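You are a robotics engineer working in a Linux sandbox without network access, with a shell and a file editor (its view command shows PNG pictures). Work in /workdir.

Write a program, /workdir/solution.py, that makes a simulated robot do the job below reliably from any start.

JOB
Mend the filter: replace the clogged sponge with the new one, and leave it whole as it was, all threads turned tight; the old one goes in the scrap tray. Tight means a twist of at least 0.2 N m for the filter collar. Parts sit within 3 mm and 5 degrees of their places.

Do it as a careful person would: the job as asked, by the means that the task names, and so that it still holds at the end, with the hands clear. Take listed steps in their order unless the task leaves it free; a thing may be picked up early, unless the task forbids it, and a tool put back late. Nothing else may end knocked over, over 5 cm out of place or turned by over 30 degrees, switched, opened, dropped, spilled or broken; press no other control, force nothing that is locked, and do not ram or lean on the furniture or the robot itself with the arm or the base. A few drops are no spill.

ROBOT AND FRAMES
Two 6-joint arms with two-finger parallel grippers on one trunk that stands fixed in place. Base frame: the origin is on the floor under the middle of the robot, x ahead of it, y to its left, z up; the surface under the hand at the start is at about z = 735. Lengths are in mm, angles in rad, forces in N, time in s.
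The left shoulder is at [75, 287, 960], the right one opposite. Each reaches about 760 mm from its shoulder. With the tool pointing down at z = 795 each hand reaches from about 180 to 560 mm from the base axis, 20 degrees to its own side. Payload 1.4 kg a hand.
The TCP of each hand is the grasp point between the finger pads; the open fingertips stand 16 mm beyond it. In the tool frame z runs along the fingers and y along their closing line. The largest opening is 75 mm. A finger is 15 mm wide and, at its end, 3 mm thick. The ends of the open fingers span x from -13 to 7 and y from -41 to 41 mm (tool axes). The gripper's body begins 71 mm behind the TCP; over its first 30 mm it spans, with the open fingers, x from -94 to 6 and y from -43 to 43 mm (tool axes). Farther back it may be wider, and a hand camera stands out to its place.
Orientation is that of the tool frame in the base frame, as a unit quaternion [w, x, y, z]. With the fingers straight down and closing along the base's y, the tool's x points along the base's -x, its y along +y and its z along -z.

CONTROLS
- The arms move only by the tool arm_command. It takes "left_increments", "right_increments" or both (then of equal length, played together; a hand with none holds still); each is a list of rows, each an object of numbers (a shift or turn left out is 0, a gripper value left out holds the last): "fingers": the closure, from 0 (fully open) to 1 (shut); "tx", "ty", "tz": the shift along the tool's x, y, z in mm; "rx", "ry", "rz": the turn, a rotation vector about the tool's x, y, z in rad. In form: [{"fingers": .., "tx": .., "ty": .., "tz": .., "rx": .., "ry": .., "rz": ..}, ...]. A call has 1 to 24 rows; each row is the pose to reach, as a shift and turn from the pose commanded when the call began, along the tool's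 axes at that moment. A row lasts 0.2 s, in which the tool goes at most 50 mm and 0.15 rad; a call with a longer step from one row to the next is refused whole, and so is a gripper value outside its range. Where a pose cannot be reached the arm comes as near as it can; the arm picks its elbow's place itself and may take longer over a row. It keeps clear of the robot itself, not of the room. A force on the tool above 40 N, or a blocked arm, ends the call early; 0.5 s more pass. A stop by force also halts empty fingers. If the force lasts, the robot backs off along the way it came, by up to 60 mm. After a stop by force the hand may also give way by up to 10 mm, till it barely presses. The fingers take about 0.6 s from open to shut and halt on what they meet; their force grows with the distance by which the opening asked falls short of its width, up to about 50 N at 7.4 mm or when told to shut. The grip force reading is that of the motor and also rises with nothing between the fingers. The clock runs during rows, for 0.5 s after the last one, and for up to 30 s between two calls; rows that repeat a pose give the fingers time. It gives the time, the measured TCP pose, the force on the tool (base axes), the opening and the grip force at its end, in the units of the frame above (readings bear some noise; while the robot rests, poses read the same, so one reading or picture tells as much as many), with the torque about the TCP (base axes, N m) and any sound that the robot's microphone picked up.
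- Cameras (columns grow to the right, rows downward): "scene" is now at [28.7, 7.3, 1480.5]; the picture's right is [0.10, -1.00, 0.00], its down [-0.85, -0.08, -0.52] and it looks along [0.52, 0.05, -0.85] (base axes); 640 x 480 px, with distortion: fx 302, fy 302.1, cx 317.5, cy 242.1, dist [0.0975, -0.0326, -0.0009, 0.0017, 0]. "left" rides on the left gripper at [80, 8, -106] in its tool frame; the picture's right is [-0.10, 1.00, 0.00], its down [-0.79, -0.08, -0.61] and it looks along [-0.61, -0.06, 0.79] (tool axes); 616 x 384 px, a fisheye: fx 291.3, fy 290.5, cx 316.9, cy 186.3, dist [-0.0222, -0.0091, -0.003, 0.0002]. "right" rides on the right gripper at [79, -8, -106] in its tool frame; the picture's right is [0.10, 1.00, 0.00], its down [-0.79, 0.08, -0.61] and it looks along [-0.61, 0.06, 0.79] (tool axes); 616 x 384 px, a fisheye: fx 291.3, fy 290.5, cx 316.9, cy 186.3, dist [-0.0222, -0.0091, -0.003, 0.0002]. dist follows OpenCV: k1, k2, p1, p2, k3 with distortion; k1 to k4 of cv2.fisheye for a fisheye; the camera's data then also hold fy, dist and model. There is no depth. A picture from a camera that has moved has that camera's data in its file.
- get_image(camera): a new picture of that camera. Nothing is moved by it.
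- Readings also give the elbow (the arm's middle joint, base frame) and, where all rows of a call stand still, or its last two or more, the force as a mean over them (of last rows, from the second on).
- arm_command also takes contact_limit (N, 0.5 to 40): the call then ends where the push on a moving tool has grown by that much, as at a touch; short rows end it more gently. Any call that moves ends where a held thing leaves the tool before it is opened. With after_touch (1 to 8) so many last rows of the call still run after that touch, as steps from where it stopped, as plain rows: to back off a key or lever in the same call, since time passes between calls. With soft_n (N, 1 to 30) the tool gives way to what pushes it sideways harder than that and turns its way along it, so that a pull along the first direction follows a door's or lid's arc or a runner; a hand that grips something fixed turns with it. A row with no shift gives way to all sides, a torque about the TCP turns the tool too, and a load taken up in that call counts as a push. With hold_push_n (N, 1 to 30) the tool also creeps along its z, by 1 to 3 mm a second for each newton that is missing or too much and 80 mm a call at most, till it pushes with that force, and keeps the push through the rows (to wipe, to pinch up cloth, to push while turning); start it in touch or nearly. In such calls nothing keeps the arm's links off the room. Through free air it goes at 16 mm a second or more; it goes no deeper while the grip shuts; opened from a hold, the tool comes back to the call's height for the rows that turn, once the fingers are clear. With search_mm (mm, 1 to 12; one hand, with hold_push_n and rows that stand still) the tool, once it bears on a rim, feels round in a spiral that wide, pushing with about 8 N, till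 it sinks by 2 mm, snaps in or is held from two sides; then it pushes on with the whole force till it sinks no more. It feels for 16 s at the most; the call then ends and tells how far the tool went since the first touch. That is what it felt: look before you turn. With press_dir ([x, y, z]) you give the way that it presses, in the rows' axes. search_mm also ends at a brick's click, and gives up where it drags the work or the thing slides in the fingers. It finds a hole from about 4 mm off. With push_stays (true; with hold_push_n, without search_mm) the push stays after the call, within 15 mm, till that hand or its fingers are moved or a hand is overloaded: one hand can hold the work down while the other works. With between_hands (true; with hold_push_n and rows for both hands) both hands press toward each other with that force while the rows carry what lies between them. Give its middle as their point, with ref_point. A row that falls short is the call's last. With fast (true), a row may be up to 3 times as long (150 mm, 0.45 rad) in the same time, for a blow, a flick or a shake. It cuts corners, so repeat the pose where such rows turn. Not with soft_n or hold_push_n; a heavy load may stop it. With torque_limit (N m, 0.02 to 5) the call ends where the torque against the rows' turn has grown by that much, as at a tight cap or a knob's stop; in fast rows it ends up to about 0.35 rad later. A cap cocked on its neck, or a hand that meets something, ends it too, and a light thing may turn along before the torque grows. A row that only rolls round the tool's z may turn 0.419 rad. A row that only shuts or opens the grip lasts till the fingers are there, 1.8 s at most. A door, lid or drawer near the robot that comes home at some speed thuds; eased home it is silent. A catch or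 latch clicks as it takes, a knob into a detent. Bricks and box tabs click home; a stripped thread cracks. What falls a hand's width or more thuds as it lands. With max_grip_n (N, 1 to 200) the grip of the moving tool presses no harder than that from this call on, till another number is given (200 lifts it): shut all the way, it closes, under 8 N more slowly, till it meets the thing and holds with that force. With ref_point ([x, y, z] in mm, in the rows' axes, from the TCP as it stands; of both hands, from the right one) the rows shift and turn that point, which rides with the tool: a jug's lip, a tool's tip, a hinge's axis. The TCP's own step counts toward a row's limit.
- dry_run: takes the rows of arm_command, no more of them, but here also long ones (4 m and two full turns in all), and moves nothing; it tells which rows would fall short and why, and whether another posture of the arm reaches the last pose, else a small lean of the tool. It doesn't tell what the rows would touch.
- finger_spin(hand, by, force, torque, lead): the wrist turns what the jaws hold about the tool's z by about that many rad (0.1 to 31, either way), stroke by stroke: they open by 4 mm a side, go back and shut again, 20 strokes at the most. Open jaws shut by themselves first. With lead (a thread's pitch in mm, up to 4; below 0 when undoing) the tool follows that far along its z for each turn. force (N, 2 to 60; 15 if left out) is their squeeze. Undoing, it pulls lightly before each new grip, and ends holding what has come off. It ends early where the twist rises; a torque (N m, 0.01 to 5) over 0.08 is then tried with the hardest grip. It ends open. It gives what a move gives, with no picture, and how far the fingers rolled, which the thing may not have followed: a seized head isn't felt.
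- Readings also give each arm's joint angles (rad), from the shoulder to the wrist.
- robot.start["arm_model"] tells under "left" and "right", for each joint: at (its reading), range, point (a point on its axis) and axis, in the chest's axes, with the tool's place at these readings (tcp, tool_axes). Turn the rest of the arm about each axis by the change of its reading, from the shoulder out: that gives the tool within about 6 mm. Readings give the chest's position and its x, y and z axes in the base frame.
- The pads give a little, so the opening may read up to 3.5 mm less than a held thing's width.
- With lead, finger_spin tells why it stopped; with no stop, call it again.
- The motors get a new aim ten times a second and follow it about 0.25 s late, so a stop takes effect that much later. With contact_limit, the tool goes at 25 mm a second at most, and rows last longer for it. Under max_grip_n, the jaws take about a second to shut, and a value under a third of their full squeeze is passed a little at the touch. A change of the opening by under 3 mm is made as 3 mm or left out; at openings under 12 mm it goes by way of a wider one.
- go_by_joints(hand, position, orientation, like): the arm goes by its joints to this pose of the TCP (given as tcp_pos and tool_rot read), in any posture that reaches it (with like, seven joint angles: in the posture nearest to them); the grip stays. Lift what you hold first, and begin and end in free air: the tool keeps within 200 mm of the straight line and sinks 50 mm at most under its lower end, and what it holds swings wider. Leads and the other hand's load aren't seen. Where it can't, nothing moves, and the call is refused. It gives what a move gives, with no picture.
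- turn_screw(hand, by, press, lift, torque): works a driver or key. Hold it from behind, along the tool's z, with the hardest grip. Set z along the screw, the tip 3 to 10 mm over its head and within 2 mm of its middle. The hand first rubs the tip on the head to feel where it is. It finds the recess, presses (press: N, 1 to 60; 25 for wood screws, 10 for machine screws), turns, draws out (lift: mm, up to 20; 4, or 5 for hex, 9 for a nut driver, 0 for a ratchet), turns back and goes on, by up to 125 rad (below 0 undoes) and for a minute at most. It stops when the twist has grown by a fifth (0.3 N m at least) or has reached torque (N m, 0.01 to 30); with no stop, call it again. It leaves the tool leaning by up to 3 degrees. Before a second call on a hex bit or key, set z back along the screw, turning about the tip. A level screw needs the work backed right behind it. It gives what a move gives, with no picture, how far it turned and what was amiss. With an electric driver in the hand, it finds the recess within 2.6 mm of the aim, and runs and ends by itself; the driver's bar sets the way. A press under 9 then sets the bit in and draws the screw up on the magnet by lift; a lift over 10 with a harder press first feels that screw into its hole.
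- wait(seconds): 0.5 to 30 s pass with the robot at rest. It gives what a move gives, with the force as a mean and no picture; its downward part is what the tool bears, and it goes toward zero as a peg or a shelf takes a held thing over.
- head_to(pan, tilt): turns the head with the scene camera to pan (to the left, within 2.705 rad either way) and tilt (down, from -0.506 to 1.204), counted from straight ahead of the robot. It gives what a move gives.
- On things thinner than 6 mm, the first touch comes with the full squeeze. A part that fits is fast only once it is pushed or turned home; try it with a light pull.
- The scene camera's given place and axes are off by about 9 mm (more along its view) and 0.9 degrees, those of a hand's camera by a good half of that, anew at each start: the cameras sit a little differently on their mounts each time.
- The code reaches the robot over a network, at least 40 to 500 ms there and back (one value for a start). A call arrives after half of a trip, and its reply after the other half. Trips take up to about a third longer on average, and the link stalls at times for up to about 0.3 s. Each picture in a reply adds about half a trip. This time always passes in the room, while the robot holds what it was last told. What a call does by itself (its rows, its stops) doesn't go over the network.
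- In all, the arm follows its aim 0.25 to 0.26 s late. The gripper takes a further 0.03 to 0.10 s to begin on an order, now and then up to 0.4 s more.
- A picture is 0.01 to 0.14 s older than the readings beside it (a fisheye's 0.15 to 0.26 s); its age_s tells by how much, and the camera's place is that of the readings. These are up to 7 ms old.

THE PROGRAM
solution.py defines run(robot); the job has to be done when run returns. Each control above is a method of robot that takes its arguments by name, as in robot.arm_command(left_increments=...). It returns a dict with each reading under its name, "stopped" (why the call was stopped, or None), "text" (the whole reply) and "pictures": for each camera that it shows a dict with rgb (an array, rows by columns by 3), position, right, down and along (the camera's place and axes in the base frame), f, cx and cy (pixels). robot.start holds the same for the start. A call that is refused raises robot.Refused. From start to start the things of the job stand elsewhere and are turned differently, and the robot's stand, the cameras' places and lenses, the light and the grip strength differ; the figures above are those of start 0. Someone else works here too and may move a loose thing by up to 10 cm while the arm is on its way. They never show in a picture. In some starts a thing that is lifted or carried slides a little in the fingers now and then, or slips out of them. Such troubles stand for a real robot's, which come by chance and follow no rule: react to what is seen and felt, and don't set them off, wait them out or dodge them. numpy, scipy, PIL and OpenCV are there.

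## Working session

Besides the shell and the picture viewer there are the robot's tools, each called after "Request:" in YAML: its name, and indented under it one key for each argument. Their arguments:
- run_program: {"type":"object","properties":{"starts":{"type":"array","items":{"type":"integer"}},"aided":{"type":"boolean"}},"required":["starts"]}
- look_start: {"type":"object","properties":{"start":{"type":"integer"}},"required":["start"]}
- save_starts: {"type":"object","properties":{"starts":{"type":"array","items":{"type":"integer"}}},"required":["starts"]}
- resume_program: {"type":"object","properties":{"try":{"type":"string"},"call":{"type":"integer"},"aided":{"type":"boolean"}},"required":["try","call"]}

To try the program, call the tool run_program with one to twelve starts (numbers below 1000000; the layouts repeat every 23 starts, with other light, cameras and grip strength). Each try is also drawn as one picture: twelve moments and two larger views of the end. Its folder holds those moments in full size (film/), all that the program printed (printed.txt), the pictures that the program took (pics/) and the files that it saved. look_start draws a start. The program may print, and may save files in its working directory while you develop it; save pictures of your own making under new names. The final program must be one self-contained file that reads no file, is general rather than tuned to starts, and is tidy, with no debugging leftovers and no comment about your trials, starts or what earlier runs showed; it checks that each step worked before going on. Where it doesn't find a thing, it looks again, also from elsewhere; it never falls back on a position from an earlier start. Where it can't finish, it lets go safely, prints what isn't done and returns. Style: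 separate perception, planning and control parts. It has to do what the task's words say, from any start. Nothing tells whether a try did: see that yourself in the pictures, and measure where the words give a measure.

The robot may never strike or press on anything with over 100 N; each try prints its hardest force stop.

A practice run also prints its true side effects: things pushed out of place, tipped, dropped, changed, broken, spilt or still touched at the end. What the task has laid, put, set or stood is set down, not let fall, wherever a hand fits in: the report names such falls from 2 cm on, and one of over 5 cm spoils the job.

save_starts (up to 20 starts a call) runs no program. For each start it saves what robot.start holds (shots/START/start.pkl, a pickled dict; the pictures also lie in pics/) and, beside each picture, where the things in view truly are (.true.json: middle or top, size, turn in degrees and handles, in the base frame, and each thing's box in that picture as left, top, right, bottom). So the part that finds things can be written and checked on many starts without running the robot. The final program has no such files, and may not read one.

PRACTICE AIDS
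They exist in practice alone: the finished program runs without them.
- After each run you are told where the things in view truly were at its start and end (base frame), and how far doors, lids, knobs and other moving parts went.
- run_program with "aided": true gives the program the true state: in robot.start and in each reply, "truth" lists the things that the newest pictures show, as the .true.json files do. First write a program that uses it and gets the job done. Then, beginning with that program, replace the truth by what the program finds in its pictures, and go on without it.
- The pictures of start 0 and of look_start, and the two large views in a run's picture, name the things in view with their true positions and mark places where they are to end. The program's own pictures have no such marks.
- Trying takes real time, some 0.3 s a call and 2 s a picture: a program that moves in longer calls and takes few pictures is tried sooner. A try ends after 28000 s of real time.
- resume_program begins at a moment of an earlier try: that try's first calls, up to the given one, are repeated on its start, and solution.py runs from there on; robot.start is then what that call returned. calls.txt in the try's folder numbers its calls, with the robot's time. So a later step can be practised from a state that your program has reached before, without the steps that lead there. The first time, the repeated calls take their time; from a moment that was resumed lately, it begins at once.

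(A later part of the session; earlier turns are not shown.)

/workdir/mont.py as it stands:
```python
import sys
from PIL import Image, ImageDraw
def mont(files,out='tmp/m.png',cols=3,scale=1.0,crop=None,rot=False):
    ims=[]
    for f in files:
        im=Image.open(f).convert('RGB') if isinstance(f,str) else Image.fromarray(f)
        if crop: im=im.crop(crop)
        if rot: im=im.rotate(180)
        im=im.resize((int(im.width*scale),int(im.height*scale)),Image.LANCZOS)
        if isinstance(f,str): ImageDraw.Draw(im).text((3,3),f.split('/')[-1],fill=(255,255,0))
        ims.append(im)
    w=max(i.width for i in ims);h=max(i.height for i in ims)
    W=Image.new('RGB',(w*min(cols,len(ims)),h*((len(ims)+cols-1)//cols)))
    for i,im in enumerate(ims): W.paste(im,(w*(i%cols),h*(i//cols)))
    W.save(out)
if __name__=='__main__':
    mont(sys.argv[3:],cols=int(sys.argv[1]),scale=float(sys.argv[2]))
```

View /workdir/tmp/m.png

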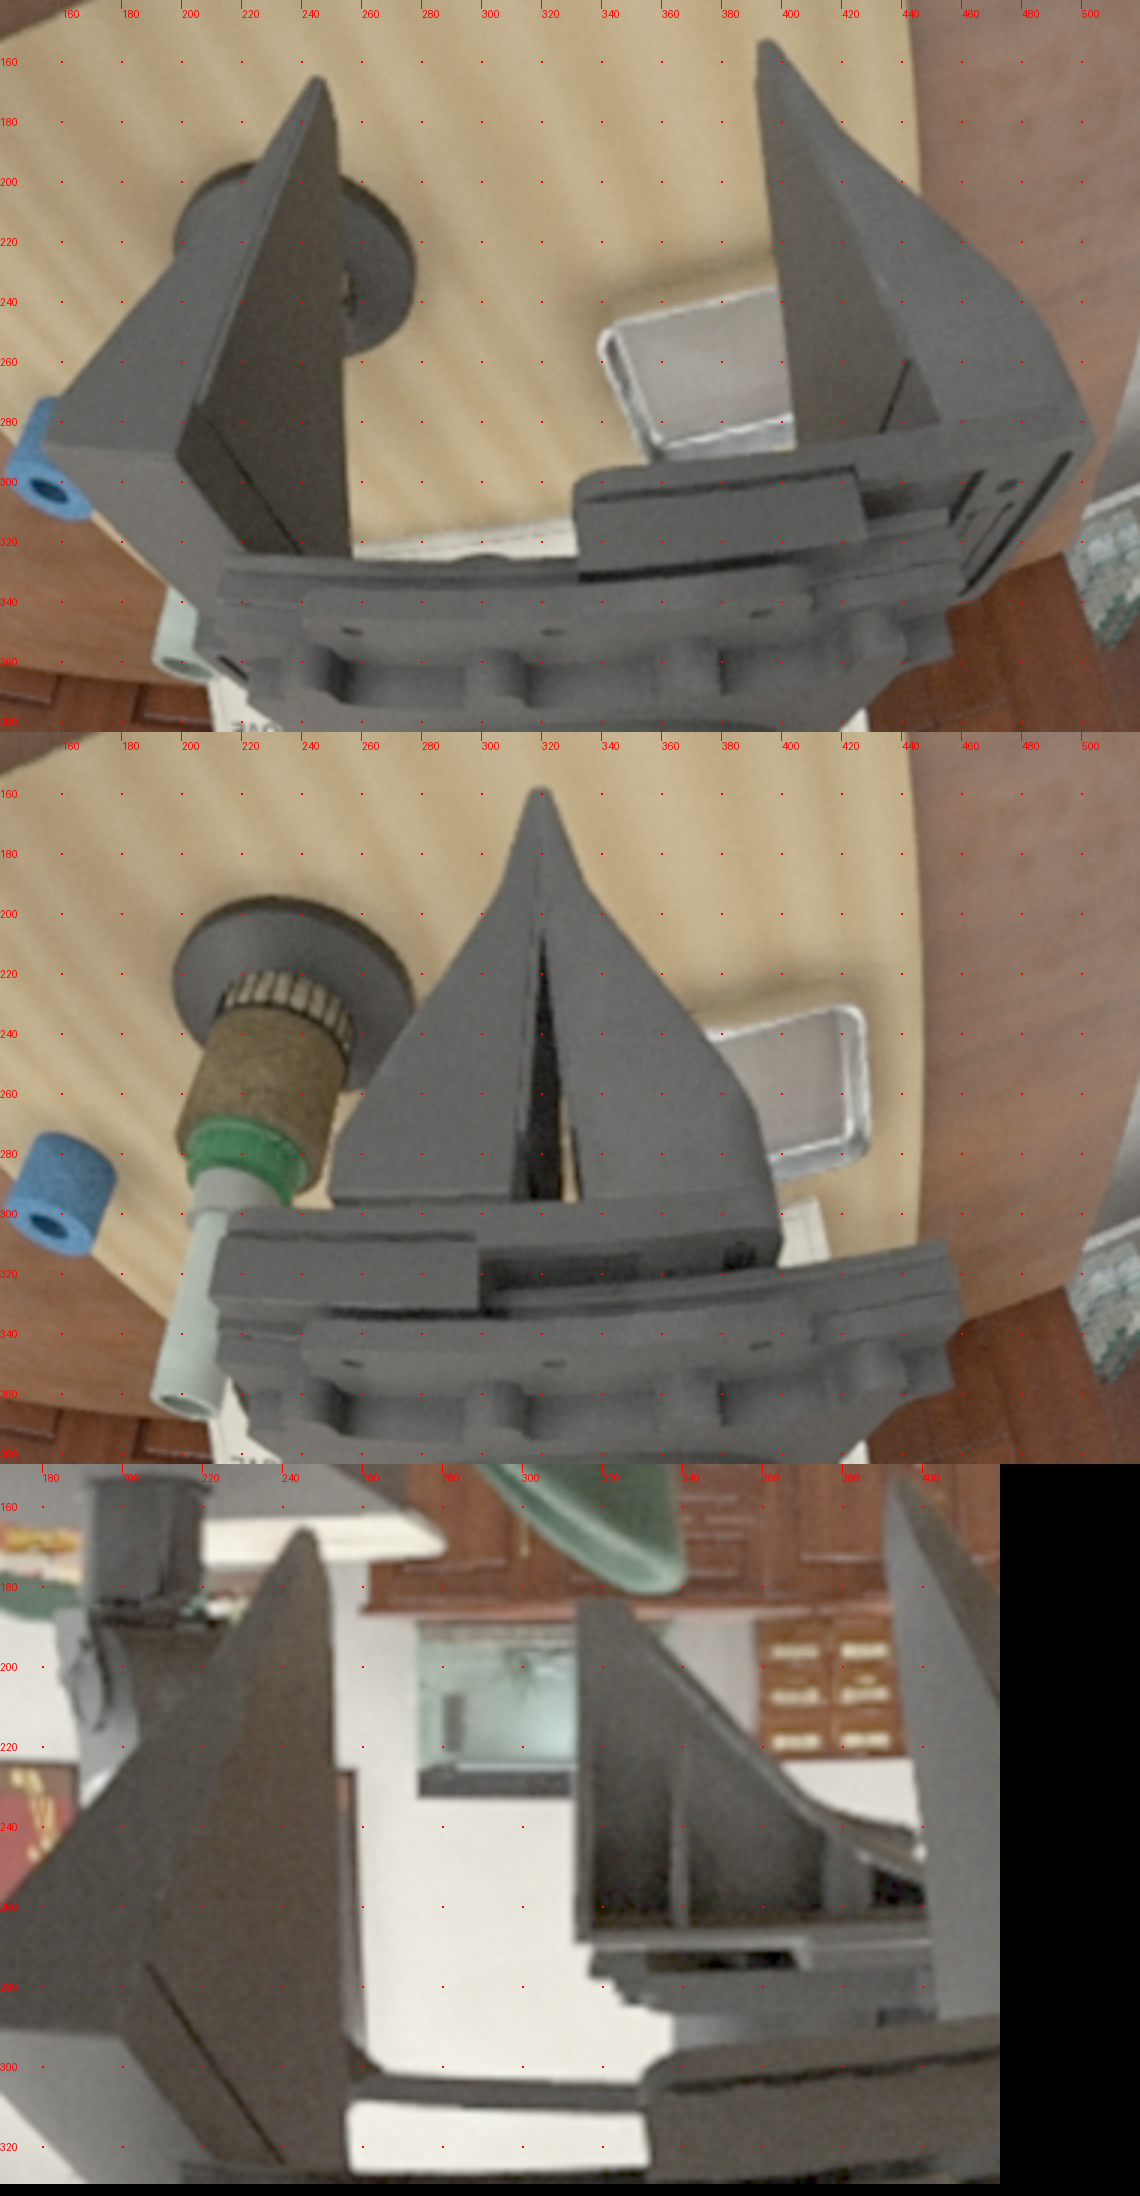

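```bash
mkdir -p /workdir/src; cd /workdir; cat > src/a_geometry.py <<'EOF'
import cv2
import numpy as np
from scipy.ndimage import gaussian_filter1d, uniform_filter1d
from scipy.spatial.transform import Rotation

# =============================================================================
# Geometry
# =============================================================================

UP = np.array([0.0, 0.0, 1.0])


def unit(v):
    v = np.asarray(v, float)
    return v / (np.linalg.norm(v, axis=-1, keepdims=True) + 1e-12)


def norm(v):
    return float(np.linalg.norm(v))


def turn(rotvec):
    return Rotation.from_rotvec(rotvec).as_matrix()


def rotvec(matrix):
    return Rotation.from_matrix(matrix).as_rotvec()


def angle_between(a, b):
    return float(np.arctan2(norm(np.cross(a, b)), np.dot(a, b)))


def swing(a, b):
    """The smallest rotation that takes direction a to direction b."""
    return turn(unit(np.cross(a, b)) * angle_between(a, b))


def across(v, axis):
    """The part of v at right angles to the unit vector axis."""
    return v - axis * np.dot(v, axis)


def heading(yaw):
    return np.array([np.cos(yaw), np.sin(yaw), 0.0])


def wrap(angle):
    return (angle + np.pi) % (2 * np.pi) - np.pi


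class Pose:
    """A rigid frame: origin p, and axes as the columns of R."""

    def __init__(self, p=(0.0, 0.0, 0.0), R=None):
        self.p = np.array(p, float)
        self.R = np.eye(3) if R is None else np.array(R, float)

    @staticmethod
    def along(p, axis):
        return Pose(p, swing(UP, unit(axis)))

    @property
    def axis(self):
        return self.R[:, 2]

    def __mul__(self, other):
        return Pose(self.p + self.R @ other.p, self.R @ other.R)

    def inverse(self):
        return Pose(-self.R.T @ self.p, self.R.T)

    def apply(self, points):
        return np.asarray(points, float) @ self.R.T + self.p

    def local(self, points):
        return (np.asarray(points, float) - self.p) @ self.R

    def shifted(self, offset):
        return Pose(self.p + offset, self.R)

    def raised(self, height):
        """The frame moved along its own z."""
        return self.shifted(self.axis * height)

    def turned(self, rotation, about):
        return Pose(about + rotation @ (self.p - about), rotation @ self.R)

    def toward(self, other, share):
        return Pose(self.p + share * (other.p - self.p), self.R @ turn(share * rotvec(self.R.T @ other.R)))

    def gap(self, other):
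        """Distance (mm) and angle (rad) to another pose."""
        return norm(other.p - self.p), norm(rotvec(self.R.T @ other.R))
EOF
cat > tmp/colstat.py <<'EOF'
import pickle,json,numpy as np,cv2
np.set_printoptions(precision=2,suppress=True,linewidth=200)
def proj(p,P):
    R=np.array([p['right'],p['down'],p['along']]); X=(np.atleast_2d(P)-p['position'])@R.T
    if p['model']=='fisheye':
        r=np.hypot(X[:,0],X[:,1]); th=np.arctan2(r,X[:,2]); k=p['dist']; d=th*(1+k[0]*th**2+k[1]*th**4+k[2]*th**6+k[3]*th**8)
        return np.c_[p['cx']+p['f']*d*X[:,0]/r,p['cy']+p['fy']*d*X[:,1]/r]
    K=np.array([[p['f'],0,p['cx']],[0,p['fy'],p['cy']],[0,0,1]])
    return cv2.projectPoints(X,np.zeros(3),np.zeros(3),K,np.array(p['dist']))[0][:,0]
for s in range(26):
    d=pickle.load(open(f'shots/{s}/start.pkl','rb')); out=[]
    for c in ('scene','left','right'):
        p=d['pictures'][c]; im=cv2.blur(p['rgb'].astype('f4'),(3,3))+2
        L=np.log(im); a=L[...,0]-L[...,1]; b=L[...,2]-L[...,1]; v=L[...,1]
        m=np.array([0.2,-0.45])
        for it in range(8):
            w=(abs(a-m[0])<0.1)&(abs(b-m[1])<0.16)&(im[...,1]>70)
            if w.sum()<50: break
            m=np.array([np.median(a[w]),np.median(b[w])])
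        out.append(f"{c} {m} g={np.median(im[...,1][w]):.0f} n={w.sum()} f={p['f']:.0f} c={p['cx']:.0f},{p['cy']:.0f}")
    print(s,' | '.join(out))
for h in ('left','right'):
  for s in (0,1,2):
    d=pickle.load(open(f'shots/{s}/start.pkl','rb'))
    p=d['pictures'][h]; m=d['arm_model'][h]; Rt=np.array(m['tool_axes']).T
    np.set_printoptions(precision=4)
    print(h,Rt.T@(p['position']-d[h+'_tcp_pos']),(Rt.T@np.array([p['right'],p['down'],p['along']]).T).T.ravel())
EOF
python3 tmp/colstat.py
```

```text
0 scene [ 0.19 -0.34] g=137 n=14845 f=302 c=318,242 | left [ 0.17 -0.36] g=131 n=36959 f=291 c=317,186 | right [ 0.18 -0.33] g=149 n=44935 f=291 c=317,186
1 scene [ 0.15 -0.29] g=98 n=18511 f=319 c=318,242 | left [ 0.15 -0.29] g=164 n=53649 f=291 c=317,186 | right [ 0.1  -0.26] g=122 n=53944 f=291 c=317,186
2 scene [ 0.21 -0.33] g=116 n=22813 f=294 c=318,242 | left [ 0.16 -0.31] g=119 n=38817 f=291 c=317,186 | right [ 0.14 -0.3 ] g=127 n=52955 f=291 c=317,186
3 scene [ 0.19 -0.33] g=118 n=24012 f=318 c=318,242 | left [ 0.15 -0.33] g=139 n=56676 f=291 c=317,186 | right [ 0.19 -0.31] g=171 n=51256 f=291 c=317,186
4 scene [ 0.23 -0.34] g=109 n=16487 f=243 c=318,242 | left [ 0.28 -0.37] g=91 n=30209 f=291 c=317,186 | right [ 0.26 -0.36] g=121 n=56417 f=291 c=317,186
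5 scene [ 0.26 -0.4 ] g=104 n=9090 f=239 c=318,242 | left [ 0.25 -0.4 ] g=120 n=14340 f=291 c=317,186 | right [ 0.21 -0.38] g=109 n=53524 f=291 c=317,186
6 scene [ 0.2  -0.38] g=130 n=12006 f=244 c=318,242 | left [ 0.19 -0.38] g=151 n=42241 f=291 c=317,186 | right [ 0.2 -0.3] g=139 n=25149 f=291 c=317,186
7 scene [ 0.19 -0.33] g=116 n=13154 f=246 c=318,242 | left [ 0.24 -0.36] g=105 n=49844 f=291 c=317,186 | right [ 0.18 -0.32] g=170 n=57701 f=291 c=317,186
8 scene [ 0.24 -0.41] g=103 n=22145 f=308 c=318,242 | left [ 0.22 -0.4 ] g=130 n=49671 f=291 c=317,186 | right [ 0.2  -0.37] g=119 n=27074 f=291 c=317,186
9 scene [ 0.18 -0.32] g=121 n=20050 f=303 c=318,242 | left [ 0.19 -0.31] g=144 n=48796 f=291 c=317,186 | right [ 0.16 -0.3 ] g=179 n=58659 f=291 c=317,186
10 scene [ 0.19 -0.3 ] g=96 n=19748 f=286 c=318,242 | left [ 0.3  -0.37] g=97 n=28133 f=291 c=317,186 | right [ 0.18 -0.33] g=123 n=47968 f=291 c=317,186
11 scene [ 0.14 -0.38] g=108 n=11437 f=275 c=318,242 | left [ 0.11 -0.27] g=156 n=36966 f=291 c=317,186 | right [ 0.14 -0.3 ] g=173 n=43029 f=291 c=317,186
12 scene [ 0.25 -0.36] g=126 n=10206 f=244 c=318,242 | left [ 0.25 -0.37] g=149 n=47671 f=291 c=317,186 | right [ 0.28 -0.37] g=169 n=49178 f=291 c=317,186
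13 scene [ 0.19 -0.34] g=124 n=13860 f=264 c=318,242 | left [ 0.17 -0.34] g=133 n=45387 f=291 c=317,186 | right [ 0.21 -0.33] g=141 n=56773 f=291 c=317,186
14 scene [ 0.23 -0.4 ] g=107 n=13525 f=243 c=318,242 | left [ 0.24 -0.4 ] g=112 n=50851 f=291 c=317,186 | right [ 0.26 -0.43] g=130 n=55831 f=291 c=317,186
15 scene [ 0.24 -0.39] g=108 n=18183 f=261 c=318,242 | left [ 0.2  -0.36] g=110 n=46347 f=291 c=317,186 | right [ 0.24 -0.41] g=130 n=39130 f=291 c=317,186
16 scene [ 0.21 -0.39] g=110 n=21506 f=307 c=318,242 | left [ 0.18 -0.37] g=139 n=54772 f=291 c=317,186 | right [ 0.22 -0.38] g=151 n=55898 f=291 c=317,186
17 scene [ 0.2  -0.32] g=117 n=14102 f=258 c=318,242 | left [ 0.23 -0.36] g=145 n=49744 f=291 c=317,186 | right [ 0.22 -0.34] g=165 n=54270 f=291 c=317,186
18 scene [ 0.18 -0.27] g=107 n=10620 f=239 c=318,242 | left [ 0.19 -0.29] g=154 n=42967 f=291 c=317,186 | right [ 0.17 -0.29] g=138 n=42199 f=291 c=317,186
19 scene [ 0.24 -0.37] g=116 n=18319 f=280 c=318,242 | left [ 0.16 -0.34] g=174 n=55257 f=291 c=317,186 | right [ 0.21 -0.36] g=161 n=57624 f=291 c=317,186
20 scene [ 0.23 -0.35] g=132 n=13203 f=259 c=318,242 | left [ 0.2  -0.36] g=131 n=51341 f=291 c=317,186 | right [ 0.22 -0.35] g=155 n=49228 f=291 c=317,186
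21 scene [ 0.26 -0.4 ] g=119 n=19670 f=275 c=318,242 | left [ 0.25 -0.4 ] g=139 n=52781 f=291 c=317,186 | right [ 0.24 -0.41] g=142 n=54758 f=291 c=317,186
22 scene [ 0.15 -0.28] g=116 n=18291 f=305 c=318,242 | left [ 0.21 -0.37] g=142 n=47328 f=291 c=317,186 | right [ 0.18 -0.34] g=153 n=52659 f=291 c=317,186
23 scene [ 0.23 -0.34] g=96 n=15428 f=312 c=318,242 | left [ 0.22 -0.3 ] g=124 n=40004 f=291 c=317,186 | right [ 0.2  -0.34] g=131 n=42498 f=291 c=317,186
24 scene [ 0.23 -0.36] g=106 n=15427 f=249 c=318,242 | left [ 0.21 -0.35] g=128 n=58024 f=291 c=317,186 | right [ 0.17 -0.32] g=151 n=55874 f=291 c=317,186
25 scene [ 0.2  -0.32] g=120 n=17721 f=255 c=318,242 | left [ 0.21 -0.34] g=110 n=38462 f=291 c=317,186 | right [ 0.18 -0.32] g=148 n=51761 f=291 c=317,186
left [  80.5542    7.8806 -105.3065] [-0.0973  0.9952 -0.0018 -0.787  -0.078  -0.6119 -0.6091 -0.0581  0.7909]
left [  78.7656    7.8646 -105.8595] [-0.0981  0.9952  0.0008 -0.7879 -0.0771 -0.6109 -0.608  -0.0606  0.7917]
left [  79.1903    8.1873 -105.735 ] [-0.0976  0.9952 -0.0006 -0.7869 -0.0776 -0.6122 -0.6093 -0.0592  0.7906]
right [  79.1237   -7.2613 -106.2767] [ 0.0978  0.9952 -0.0016 -0.7868  0.0764 -0.6124 -0.6094  0.0611  0.7905]
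right [  79.7107   -8.2778 -105.9167] [ 0.0973  0.9953  0.0006 -0.788   0.0773 -0.6108 -0.6079  0.0589  0.7918]
right [  79.0657   -8.3154 -106.2528] [ 0.0974  0.9952 -0.0007 -0.7869  0.0767 -0.6124 -0.6093  0.0602  0.7905]
```

```bash
cd /workdir; cat > src/b_vision.py <<'EOF'


# =============================================================================
# Perception: pictures, colours and outline fitting
# =============================================================================

# Colours as (red/green, blue/green, brightness) in logs, after balancing on the work board:
# for each, one or more (mean, spread) pairs.
COLOURS = {
    "board": [((0.18, -0.32, -0.05), (0.04, 0.07, 0.25))],
    "green": [((-0.70, -0.45, -0.55), (0.30, 0.20, 0.45))],
    "blue": [((-0.60, 0.40, -0.50), (0.30, 0.15, 0.50))],
    "brown": [((0.19, -0.45, -0.85), (0.07, 0.14, 0.35))],
    "dark": [((0.02, -0.03, -1.05), (0.08, 0.10, 0.45))],
    "pale": [((-0.06, -0.04, 0.00), (0.04, 0.05, 0.35))],
}
CLUTTER = 0.04  # likelihood of a pixel being none of these


class View:
    """A picture with its camera: projection both ways and per-pixel colour classes."""

    def __init__(self, picture, pose=None, gripper=None):
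        self.rgb = np.asarray(picture["rgb"]).astype(np.float32)
        self.height, self.width = self.rgb.shape[:2]
        self.focal = np.array([picture["f"], picture.get("fy", picture["f"])], float)
        self.centre = np.array([picture["cx"], picture["cy"]], float)
        self.dist = np.asarray(picture.get("dist", np.zeros(5)), float)
        self.fisheye = picture.get("model") == "fisheye"
        axes = np.column_stack([picture["right"], picture["down"], picture["along"]])
        self.pose = pose or Pose(picture["position"], axes)
        self.gripper = gripper
        self._balance()
        self._shares = None

    def _balance(self):
        logs = np.log(cv2.GaussianBlur(self.rgb, (0, 0), 0.7) + 8.0)
        tone = np.dstack([logs[..., 0] - logs[..., 1], logs[..., 2] - logs[..., 1], logs[..., 1]])
        sample = tone[::3, ::3].reshape(-1, 3)
        board = np.array([0.19, -0.33, np.log(140.0)])
        for _ in range(6):
            near = (np.abs(sample - board) < (0.08, 0.09, 0.6)).all(axis=1)
            if near.sum() < 150:
                break
            board = np.median(sample[near], axis=0)
        self.tone = (tone - board + (0.18, -0.32, 0.0)).astype(np.float32)
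        self.colour = (self.rgb / np.exp(board[2])).astype(np.float32)

    def share(self, name):
        """Per pixel, the probability that it shows this colour."""
        if self._shares is None:
            likely = {}
            for key, modes in COLOURS.items():
                likely[key] = sum(
                    np.exp(-0.5 * (((self.tone - np.float32(mean)) / np.float32(spread)) ** 2).sum(axis=2))
                    for mean, spread in modes)
            total = sum(likely.values()) + CLUTTER
            self._shares = {key: (value / total).astype(np.float32) for key, value in likely.items()}
        return self._shares[name]

    def _bend(self, theta):
        k, t2 = self.dist, theta ** 2
        return theta * (1 + t2 * (k[0] + t2 * (k[1] + t2 * (k[2] + t2 * k[3]))))

    def _distort(self, xy):
        k1, k2, p1, p2, k3 = self.dist
        x, y = xy[..., 0], xy[..., 1]
        r2 = np.minimum(x * x + y * y, 3.0)
        gain = 1 + r2 * (k1 + r2 * (k2 + r2 * k3))
        return np.stack([x * gain + 2 * p1 * x * y + p2 * (r2 + 2 * x * x),
                         y * gain + p1 * (r2 + 2 * y * y) + 2 * p2 * x * y], axis=-1)

    def project(self, points):
        local = self.pose.local(points)
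        if self.fisheye:
            radial = np.hypot(local[..., 0], local[..., 1]) + 1e-9
            theta = np.minimum(np.arctan2(radial, local[..., 2]), 1.5)
            flat = local[..., :2] * (self._bend(theta) / radial)[..., None]
        else:
            flat = self._distort(local[..., :2] / np.maximum(local[..., 2:], 1.0))
        return flat * self.focal + self.centre

    def rays(self, pixels):
        flat = (np.asarray(pixels, float) - self.centre) / self.focal
        if self.fisheye:
            bent = np.linalg.norm(flat, axis=-1) + 1e-9
            theta = bent.copy()
            for _ in range(6):
                theta = np.minimum(theta + bent - self._bend(theta), 1.5)
            local = np.concatenate([flat * (np.sin(theta) / bent)[..., None], np.cos(theta)[..., None]], axis=-1)
        else:
            xy = flat.copy()
            for _ in range(8):
                xy += flat - self._distort(xy)
            local = unit(np.concatenate([xy, np.ones_like(xy[..., :1])], axis=-1))
        return local @ self.pose.R.T

    def on_plane(self, pixels, plane):
        """Where the pixels' rays meet the xy plane of a frame."""
        rays = self.rays(pixels)
        reach = np.dot(plane.p - self.pose.p, plane.axis) / np.minimum(rays @ plane.axis, -1e-3)
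        return self.pose.p + rays * reach[..., None]

    def shows(self, pixels, margin=4.0):
        pixels = np.asarray(pixels)
        inside = ((pixels > margin) & (pixels < (self.width - 1 - margin, self.height - 1 - margin))).all(axis=-1)
        if self.fisheye:
            inside &= np.linalg.norm(pixels - self.centre, axis=-1) < 292 - margin
        return inside

    @staticmethod
    def sample(image, pixels):
        pixels = np.asarray(pixels, np.float32)
        grid = pixels.reshape(1, -1, 2) if pixels.ndim == 2 else pixels
        values = cv2.remap(image, grid[..., 0], grid[..., 1], cv2.INTER_LINEAR, borderMode=cv2.BORDER_REPLICATE)
        return values[0] if pixels.ndim == 2 else values


class Edges:
    """Edge evidence along the normals of a predicted outline; the normals point outward."""

    STEP = 0.5

    def __init__(self, view, pixels, normals, colours, reach):
        self.pixels, self.normals = pixels, normals
        pad = 8
        count = int(reach / self.STEP) + pad
        offsets = np.arange(-count, count + 1) * self.STEP
        lines = pixels[:, None] + normals[:, None] * offsets[None, :, None]
        tangents = normals[:, None, ::-1] * (1, -1)
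        profile = sum(view.sample(view.colour, lines + shift * tangents) for shift in (-1.2, 0, 1.2)) / 3
        slope = gaussian_filter1d(profile, 1.3, axis=1, order=1) / self.STEP
        level = uniform_filter1d(profile.mean(axis=2), 11, axis=1) + 0.3
        grey = slope.mean(axis=2, keepdims=True)
        strength = np.sqrt(grey[..., 0] ** 2 + 2.0 * ((slope - grey) ** 2).sum(axis=2)) / level
        own = np.zeros(strength.shape, np.float32)
        for name in set(colours):
            rows = colours == name
            own[rows] = view.sample(view.share(name), lines[rows])
        own = uniform_filter1d(own, 5, axis=1)
        inner, outer = np.roll(own, 5, axis=1), np.roll(own, -5, axis=1)
        before, after = np.roll(strength, 1, axis=1), np.roll(strength, -1, axis=1)
        peak = (strength >= before) & (strength > after)
        contrast = strength ** 2 / (strength ** 2 + 0.035 ** 2)
        weight = peak * contrast * (0.1 + 0.9 * inner) * (1.0 - 0.9 * outer)
        shift = 0.5 * (before - after) / np.minimum(before - 2 * strength + after, -1e-9)
        weight[:, :pad] = weight[:, -pad:] = 0
        best = np.argsort(-weight, axis=1)[:, :6]
        self.weight = np.take_along_axis(weight, best, axis=1)
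        self.offset = offsets[best] + self.STEP * np.clip(np.take_along_axis(shift, best, axis=1), -1, 1)

    def match(self, pixels, blur):
        """For the outline moved to these pixels: the way to its edges, and the belief in each."""
        at = ((pixels - self.pixels) * self.normals).sum(axis=-1)
        miss = self.offset - at[..., None]
        near = self.weight * np.exp(-0.5 * (miss / blur) ** 2)
        total = near.sum(axis=-1)
        return (near * miss).sum(axis=-1) / (total + 1e-9), total / (total + 0.12)


def cylinder_hits(origin, rays, radius, low, high):
    """Distance along each ray to an upright cylinder round the z axis (inf for a miss)."""
    a = rays[:, 0] ** 2 + rays[:, 1] ** 2 + 1e-12
    b = rays[:, 0] * origin[0] + rays[:, 1] * origin[1]
    root = b * b - a * (origin[0] ** 2 + origin[1] ** 2 - radius ** 2)
    half = np.sqrt(np.maximum(root, 0))
    rise = np.where(np.abs(rays[:, 2]) < 1e-9, 1e-9, rays[:, 2])
    t0, t1 = (low - origin[2]) / rise, (high - origin[2]) / rise
    enter = np.maximum((-b - half) / a, np.minimum(t0, t1))
    leave = np.minimum((-b + half) / a, np.maximum(t0, t1))
    return np.where((root > 0) & (enter <= leave) & (enter > 0), enter, np.inf)


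class Body:
    """A stack of cylinders (radius, bottom, top, colour) on one axis, at a pose."""

    def __init__(self, shape, pose):
        self.shape, self.pose = list(shape), pose
        self.quality, self.count, self.spread = 0.0, 0, np.inf

    def hits(self, origin, rays):
        """Distance to the body along each ray, and the index of the cylinder that is met."""
        start, local = self.pose.local(origin), rays @ self.pose.R
        depths = np.array([cylinder_hits(start, local, r, low, high) for r, low, high, _ in self.shape])
        return depths.min(axis=0), depths.argmin(axis=0)

    def _contours(self, eye, spacing):
        """Rims and flanks as seen from eye: points, tangents, points inside and cylinder indices."""
        found = []
        for index, (radius, low, high, _) in enumerate(self.shape):
            angles = np.linspace(0, 2 * np.pi, max(12, int(2 * np.pi * radius / spacing)), endpoint=False)
            ring = np.column_stack([np.cos(angles), np.sin(angles), 0 * angles])
            facing = (ring[:, :2] * (eye[:2] - radius * ring[:, :2])).sum(axis=1) > 0
            for level, open_face in ((low, eye[2] < low), (high, eye[2] > high)):
                rim = ring[(facing != open_face) | (high - low < 0.5)]
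                points = rim * radius + UP * level
                found.append((points, np.cross(UP, rim), 0.9 * rim * radius + UP * (0.9 * level + 0.05 * (low + high)),
                              np.full(len(rim), index)))
            distance = np.hypot(eye[0], eye[1])
            if distance > 1.1 * radius and high - low > spacing:
                levels = np.arange(low + spacing / 2, high, spacing)[:, None] * UP
                for side in (-1, 1):
                    flank = radius * heading(np.arctan2(eye[1], eye[0]) + side * np.arccos(radius / distance))
                    found.append((levels + flank, 0 * levels + UP, levels + 0.9 * flank, np.full(len(levels), index)))
        return [np.concatenate(column) for column in zip(*found)]

    def outline(self, view, others=()):
        """Visible colour borders: points in the body's frame, their image normals and inner colours."""
        eye = self.pose.local(view.pose.p)
        points, tangents, inside, index = self._contours(eye, max(1.5, norm(eye) / 110))
        pixels = view.project(self.pose.apply(points))
        normals = unit(view.project(self.pose.apply(points + 0.1 * tangents)) - pixels)[:, ::-1] * (1, -1)
        normals *= np.sign(((pixels - view.project(self.pose.apply(inside))) * normals).sum(axis=1))[:, None]
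        colours = np.array([part[3] for part in self.shape])
        depth = np.linalg.norm(points - eye, axis=1)
        inner_rays, outer_rays = view.rays(pixels - 1.5 * normals), view.rays(pixels + 1.5 * normals)
        inner_depth, inner = self.hits(view.pose.p, inner_rays)
        outer_depth, outer = self.hits(view.pose.p, outer_rays)
        keep = view.shows(pixels) & np.isfinite(inner_depth) & (inner == index)
        keep &= np.isinf(outer_depth) | ((colours[outer] != colours[index]) & (outer_depth > depth - 4))
        for other in list(others) + ([view.gripper] if view.gripper else []):
            for rays in (inner_rays, outer_rays):
                keep &= other.hits(view.pose.p, rays)[0] > depth
        if view.gripper:
            keep &= (colours[index] != "dark") | np.isinf(view.gripper.hits(view.pose.p, outer_rays)[0])
        return points[keep], normals[keep], colours[index][keep]

    def fit(self, view, slack, lean, others=(), reach=None):
        """Move the body onto its outline in the picture.

        slack (mm) and lean (rad) tell how well its place and its axis are known beforehand.
        """
        prior = self.pose
        middle = UP * np.mean([part[2] for part in self.shape])
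        scale = view.focal[0] / norm(prior.apply(middle) - view.pose.p)
        reach = reach or float(np.clip(2.0 * slack * scale, 5, 40))
        stiffness = np.diag([slack ** -2] * 3 + [lean ** -2] * 2)
        for blurs in ((reach / 2, reach / 3, reach / 4.5, 2.0), (2.0, 1.5, 1.2), (1.2, 1.0, 0.8)):
            points, normals, colours = self.outline(view, others)
            if len(points) < 12:
                self.quality, self.count, self.spread = 0.0, 0, np.inf
                return self
            edges = Edges(view, view.project(self.pose.apply(points)), normals, colours, 2 * blurs[0] + 2)
            for blur in np.repeat(blurs, 3):
                placed, pivot = self.pose.apply(points), self.pose.apply(middle)
                pixels = view.project(placed)
                miss, belief = edges.match(pixels, blur)
                pull = np.column_stack([((view.project(placed + 0.1 * e) - pixels) * normals).sum(axis=1) / 0.1
                                        for e in np.eye(3)])
                tilts = self.pose.R[:, :2]
                jacobian = np.hstack([pull, np.cross(placed - pivot, pull) @ tilts])
                weighted = jacobian.T * belief / max(blur, 1.5) ** 2
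                off = np.r_[pivot - prior.apply(middle), np.cross(prior.axis, self.pose.axis) @ tilts]
                information = weighted @ jacobian + stiffness
                step = np.linalg.solve(information, weighted @ miss - stiffness @ off)
                self.pose = self.pose.turned(turn(tilts @ step[3:]), pivot).shifted(step[:3])
        self.quality, self.count = float(np.mean(belief)), len(points)
        self.spread = float(np.sqrt(np.trace(np.linalg.inv(information)[:3, :3])))
        return self
EOF
cat > dev.py <<'EOF'
import glob,pickle,json,sys
import numpy as np
from PIL import Image, ImageDraw
from mont import mont
np.set_printoptions(precision=2,suppress=True,linewidth=200)
for f in sorted(glob.glob('/workdir/src/[a-y]_*.py')): exec(compile(open(f).read(),f,'exec'))
def draw(view,bodies,s=3,box=None,extra=(),gam=0.75,rot=False,size=None):
    px=[view.project(b.pose.apply(b.outline(view,[o for o in bodies if o is not b])[0])) for b in bodies]+[np.atleast_2d(e) for e in extra]
    A=np.vstack(px) if px else np.zeros((0,2))
    if box is None:
        if len(A)==0: box=(0,0,view.width,view.height)
        else:
            c=(A.min(0)+A.max(0))/2; h=(A.max(0)-A.min(0)).max()/2+12; box=tuple(int(v) for v in np.r_[c-h,c+h])
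    if size: s=size/(box[2]-box[0])
    im=Image.fromarray((255*(view.rgb/255)**gam).astype('uint8')).crop(box); im=im.resize((int(im.width*s),int(im.height*s)),Image.BICUBIC)
    d=ImageDraw.Draw(im)
    for P,c in zip(px,['red','yellow','cyan','magenta']*5):
        for u,v in (P-box[:2]+0.5)*s: d.rectangle([u-.5,v-.5,u+.5,v+.5],fill=c)
    return np.array(im.rotate(180) if rot else im)
def loadlog(d): return pickle.load(open(d+'/log.pkl','rb'))
def pics(log,cam=None):
    last={}
    for i,(n,k,o) in enumerate(log):
        last.update(o)
        for c,p in o.get('pictures',{}).items():
            if cam is None or c in cam: yield i,c,p,dict(last)
def truth(o): return {t['name']:t for t in o.get('truth',[])}
def shot(s):
    d=pickle.load(open(f'shots/{s}/start.pkl','rb')); T={}
    for c in ['scene','left','right']:
        for t in json.load(open(f'shots/{s}/pics/000_{c}.true.json'))['things']: T[t['name']]=t
    return d,T
EOF
cat > tmp/t1.py <<'EOF'
from dev import *
SH=[(55,0,12,'dark'),(29,12,40,'slats'),(29,40,90,'brown'),(23,90,106,'green'),(15.5,108,126,'pale'),(11.5,126,193,'pale')]
COLOURS['slats']=[((0.1,-0.2,-0.5),(0.05,0.1,0.01))]
log=loadlog('runs/004_start0'); ims=[]
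for i,c,p,o in pics(log,('left','right')):
    if i in (0,7,9,13,15):
        v=View(p); b=Body(SH,Pose([433,51,744]))
        b.fit(v,15,0.06); b.fit(v,5,0.03)
        print(i,c,b.pose.p,np.degrees(b.pose.axis[:2]),b.quality,b.count,b.spread)
        ims.append(draw(v,[b],size=600,rot=True))
mont(ims)
EOF
PYTHONPATH=. python3 tmp/t1.py
```

```text
Traceback (most recent call last):
  File "/workdir/tmp/t1.py", line 1, in <module>
    from dev import *
  File "/workdir/dev.py", line 6, in <module>
    for f in sorted(glob.glob('/workdir/src/[a-y]_*.py')): exec(compile(open(f).read(),f,'exec'))
                                                           ~~~~^^^^^^^^^^^^^^^^^^^^^^^^^^^^^^^^^^
  File "/workdir/src/a_geometry.py", line 1, in <module>
    import cv2
ModuleNotFoundError: No module named 'cv2'
```

View /workdir/tmp/m.png

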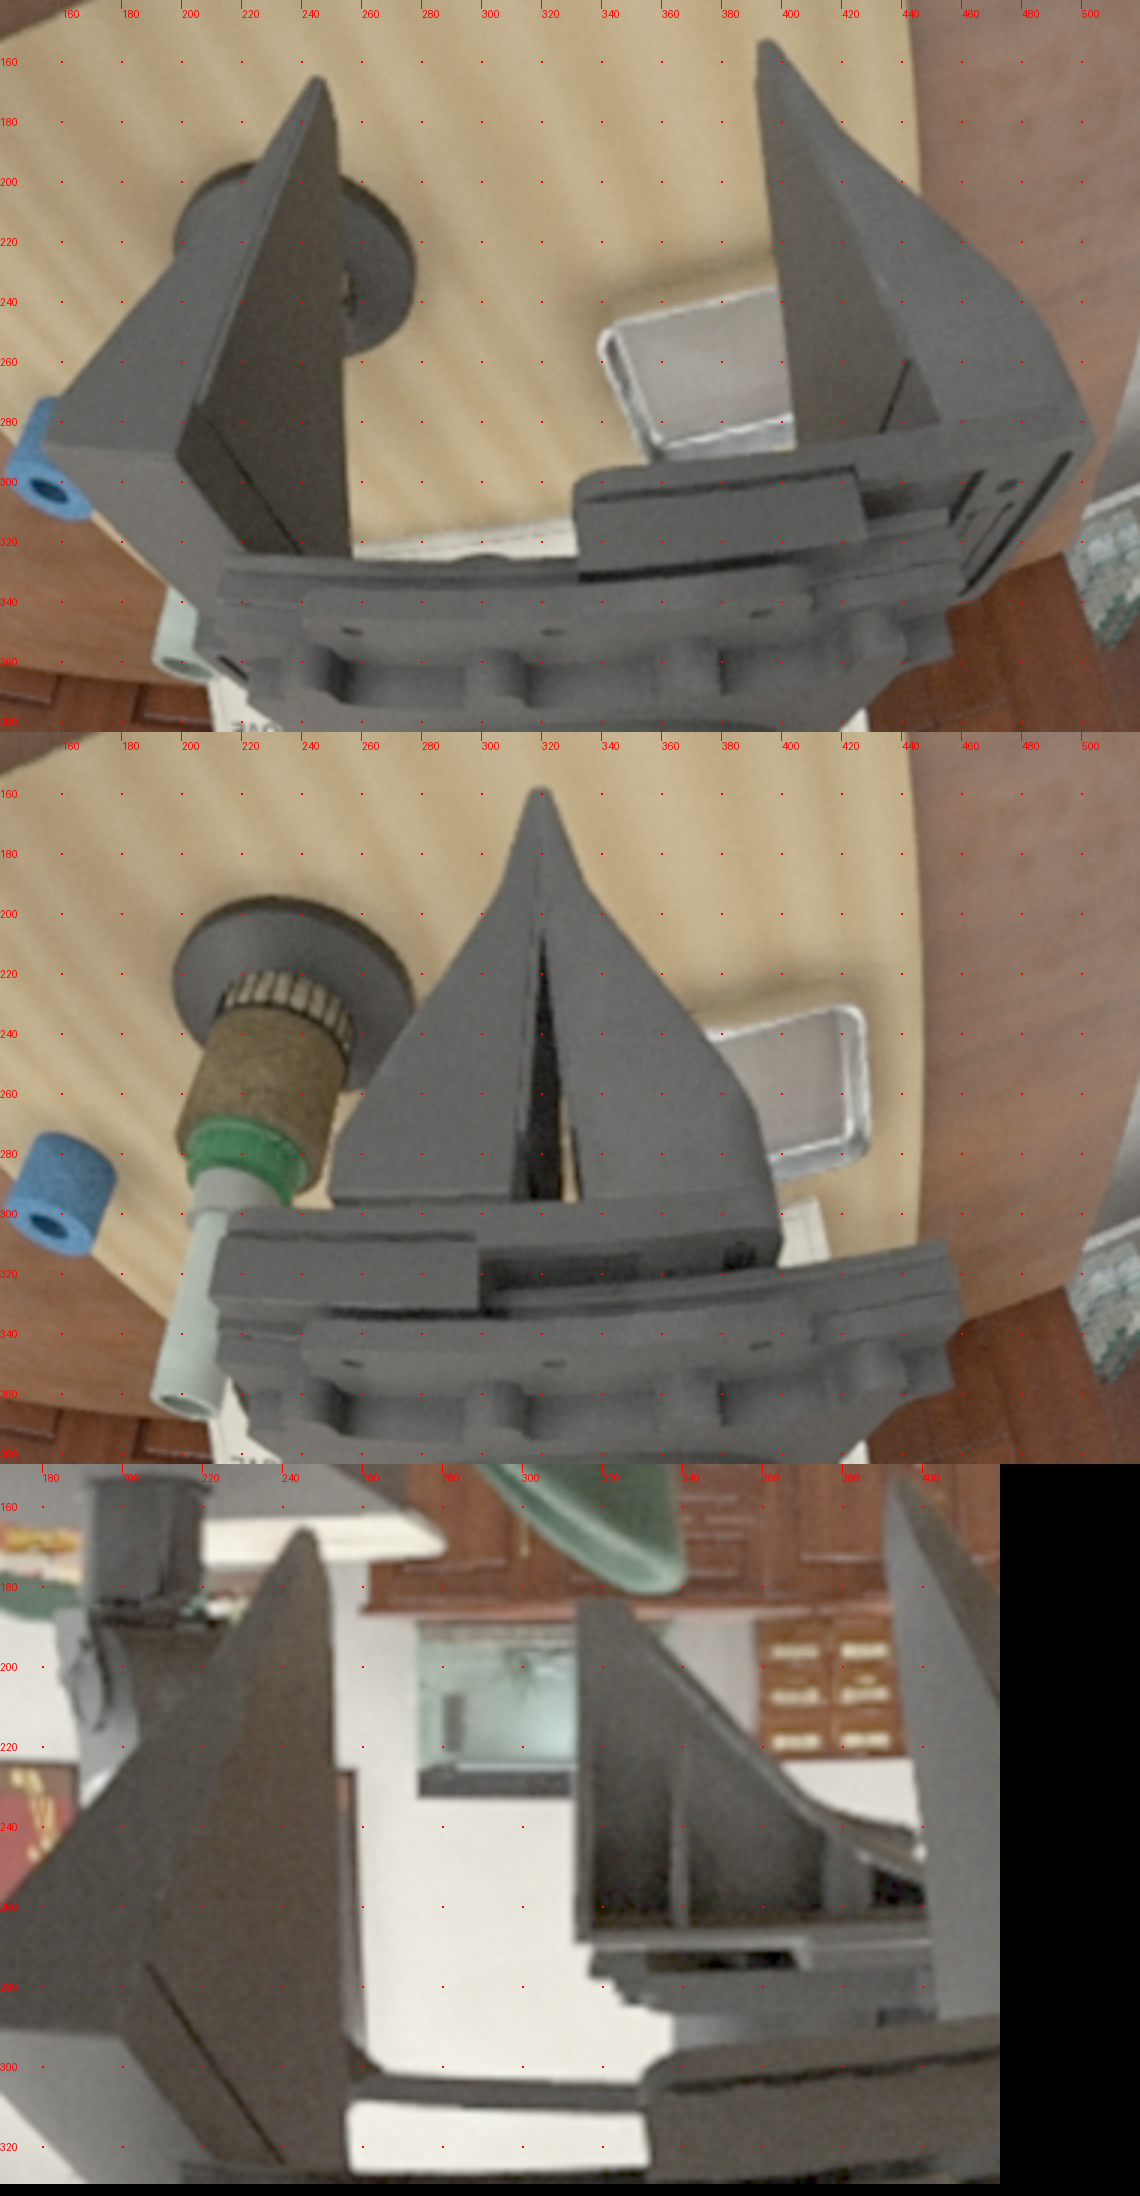

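```bash
cd /workdir; echo $PYTHONPATH; cat > py <<'EOF'
#!/bin/bash
cd /workdir; OMP_NUM_THREADS=1 OPENBLAS_NUM_THREADS=1 PYTHONPATH=/workdir:$PYTHONPATH exec python3 "$@"
EOF
chmod +x py; time ./py tmp/t1.py
```

```text
0 right [430.45  73.36 751.61] [ 0.51 -1.7 ] 0.5188990556723234 235 2.2885175755744984
0 left [460.07  26.9  745.86] [-2.77  2.26] 0.6996310720810995 226 2.290256665139229
7 right [427.89  63.79 757.91] [-1.15 -0.42] 0.6648334967791881 339 0.7707959894252869
9 right [432.64  64.17 763.67] [-3.11 -1.94] 0.6341241594400594 437 0.40359702469818076
13 left [460.83  22.66 742.49] [-4.18  2.38] 0.7271054219729091 290 1.2354254810513374
15 left [458.    22.11 742.04] [-4.21  2.53] 0.7372986829197801 305 0.9595471753182755
real	0m2.435s
user	0m2.106s
sys	0m0.161s
```

View /workdir/tmp/m.png

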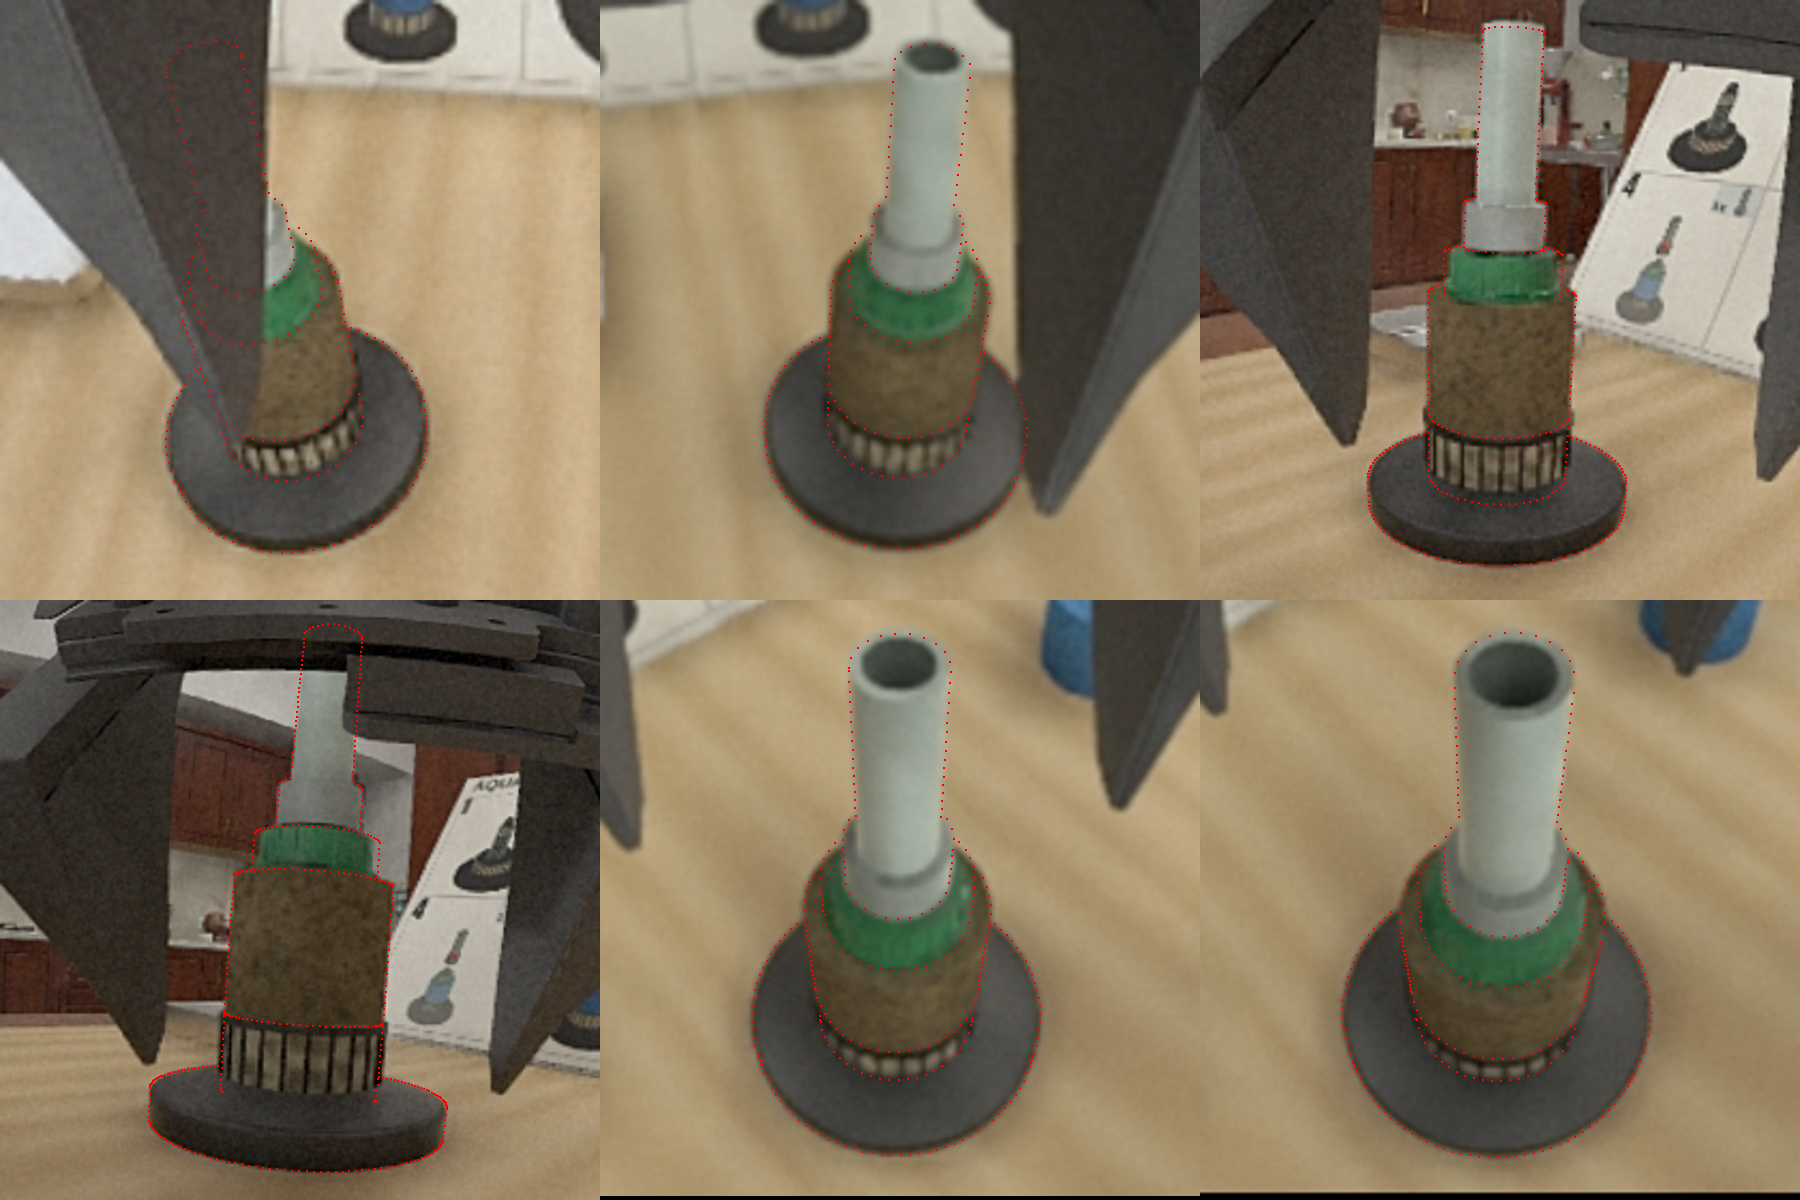

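```bash
cd /workdir; cat > tmp/t2.py <<'EOF'
from dev import *
np.set_printoptions(precision=4)
def mount(h):
    s=1 if h=='left' else -1
    R=np.array([[-0.0976*s,0.9952,0],[-0.7873,-0.0772*s,-0.6117],[-0.6088,-0.0597*s,0.7911]]).T
    return Pose([79.5,8*s,-105.9],Rotation.from_matrix(R).as_matrix())
print(rotvec(mount('left').R),rotvec(mount('right').R))
np.set_printoptions(precision=1)
log=loadlog('runs/005_start0')
P=[p for i,c,p,o in pics(log,('left',))][1]
v=View(P,mount('left'))
def tri(a,b,dy):
    ra,rb=v.rays(np.array([a,b],float))
    # c+ta*ra + (0,-dy,0) = c+tb*rb
    t,res,*_=np.linalg.lstsq(np.c_[ra,-rb],np.array([0,dy,0]),rcond=None)
    return v.pose.p+t[1]*rb,np.sqrt(res)
for n,a,b,dy in [('tipL',(245.5,164.5),(317,158),-37.5),('tipR',(395,152.5),(322,157.5),37.5),('outer base L',(155,288),(249,295),-37.5),('inner base L',(198,291),(310,295),-37.5),('kinkR',(419,182),(335,191),37.5),('R2',(483,239),(391,263),37.5),('R3',(504,284),(399,308),37.5),('innerR',(453,280),(334,294),37.5),('rail',(331,300),(213,309),37.5)]:
    print(n,*tri(a,b,dy))
# back edge of the inner face
for px in [(250,172),(252,190),(253,220),(254,270),(257,325)]:
    r=v.rays(np.array([px],float))[0]; print(px,v.pose.p+r*(-37.5-v.pose.p[1])/r[1])
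for px in [(391,163),(394,190),(398,235),(404,288)]:
    r=v.rays(np.array([px],float))[0]; print(px,v.pose.p+r*(37.5-v.pose.p[1])/r[1])
for px in [(213,330),(335,324),(455,309)]:
    r=v.rays(np.array([px],float))[0]; print(px,v.pose.p+r*(-71-v.pose.p[2])/r[2])
ims=[]
for s in range(0,8):
    d,T=shot(s)
    for h in ('left','right'):
        v=View(d['pictures'][h],mount(h))
        pts=[(7,y*39,16) for y in(-1,1)]+[(7,y*42,-56) for y in (-1,1)]
        ims.append(draw(v,[],s=1.2,box=(120,130,520,340),extra=[v.project(pts)+e for e in ((0,0),(1,0),(0,1),(1,1))]))
mont(ims,cols=4)
EOF
./py tmp/t2.py
```

```text
[-0.496  -0.5471  1.6018] [-0.5331 -0.4834  1.4154]
tipL [ 1.7  0.4 18.5] [0.]
tipR [ 1.5  2.9 18.9] [0.2]
outer base L [  1.4 -21.5 -58.7] [0.6]
inner base L [  3.   -1.6 -60. ] [1.]
kinkR [ 1.1  8.1 -8.4] [1.]
R2 [ -2.1  25.7 -46.5] [4.1]
R3 [  0.8  24.8 -66. ] [1.2]
innerR [  3.7   5.7 -60.5] [0.1]
rail [  2.4 -32.6 -65.1] [2.8]
(250, 172) [ -6.5 -37.5  23.5]
(252, 190) [-15.3 -37.5  18.5]
(253, 220) [-26.5 -37.5   6. ]
(254, 270) [-42.1 -37.5 -16.5]
(257, 325) [-59.8 -37.5 -41.1]
(391, 163) [-1.9 37.5 14.3]
(394, 190) [-11.4  37.5   4.4]
(398, 235) [-26.8  37.5 -11.9]
(404, 288) [-39.1  37.5 -35.3]
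(213, 330) [ -1.5 -32.9 -71. ]
(335, 324) [  4.3   5.6 -71. ]
(455, 309) [  3.9  40.8 -71. ]
```

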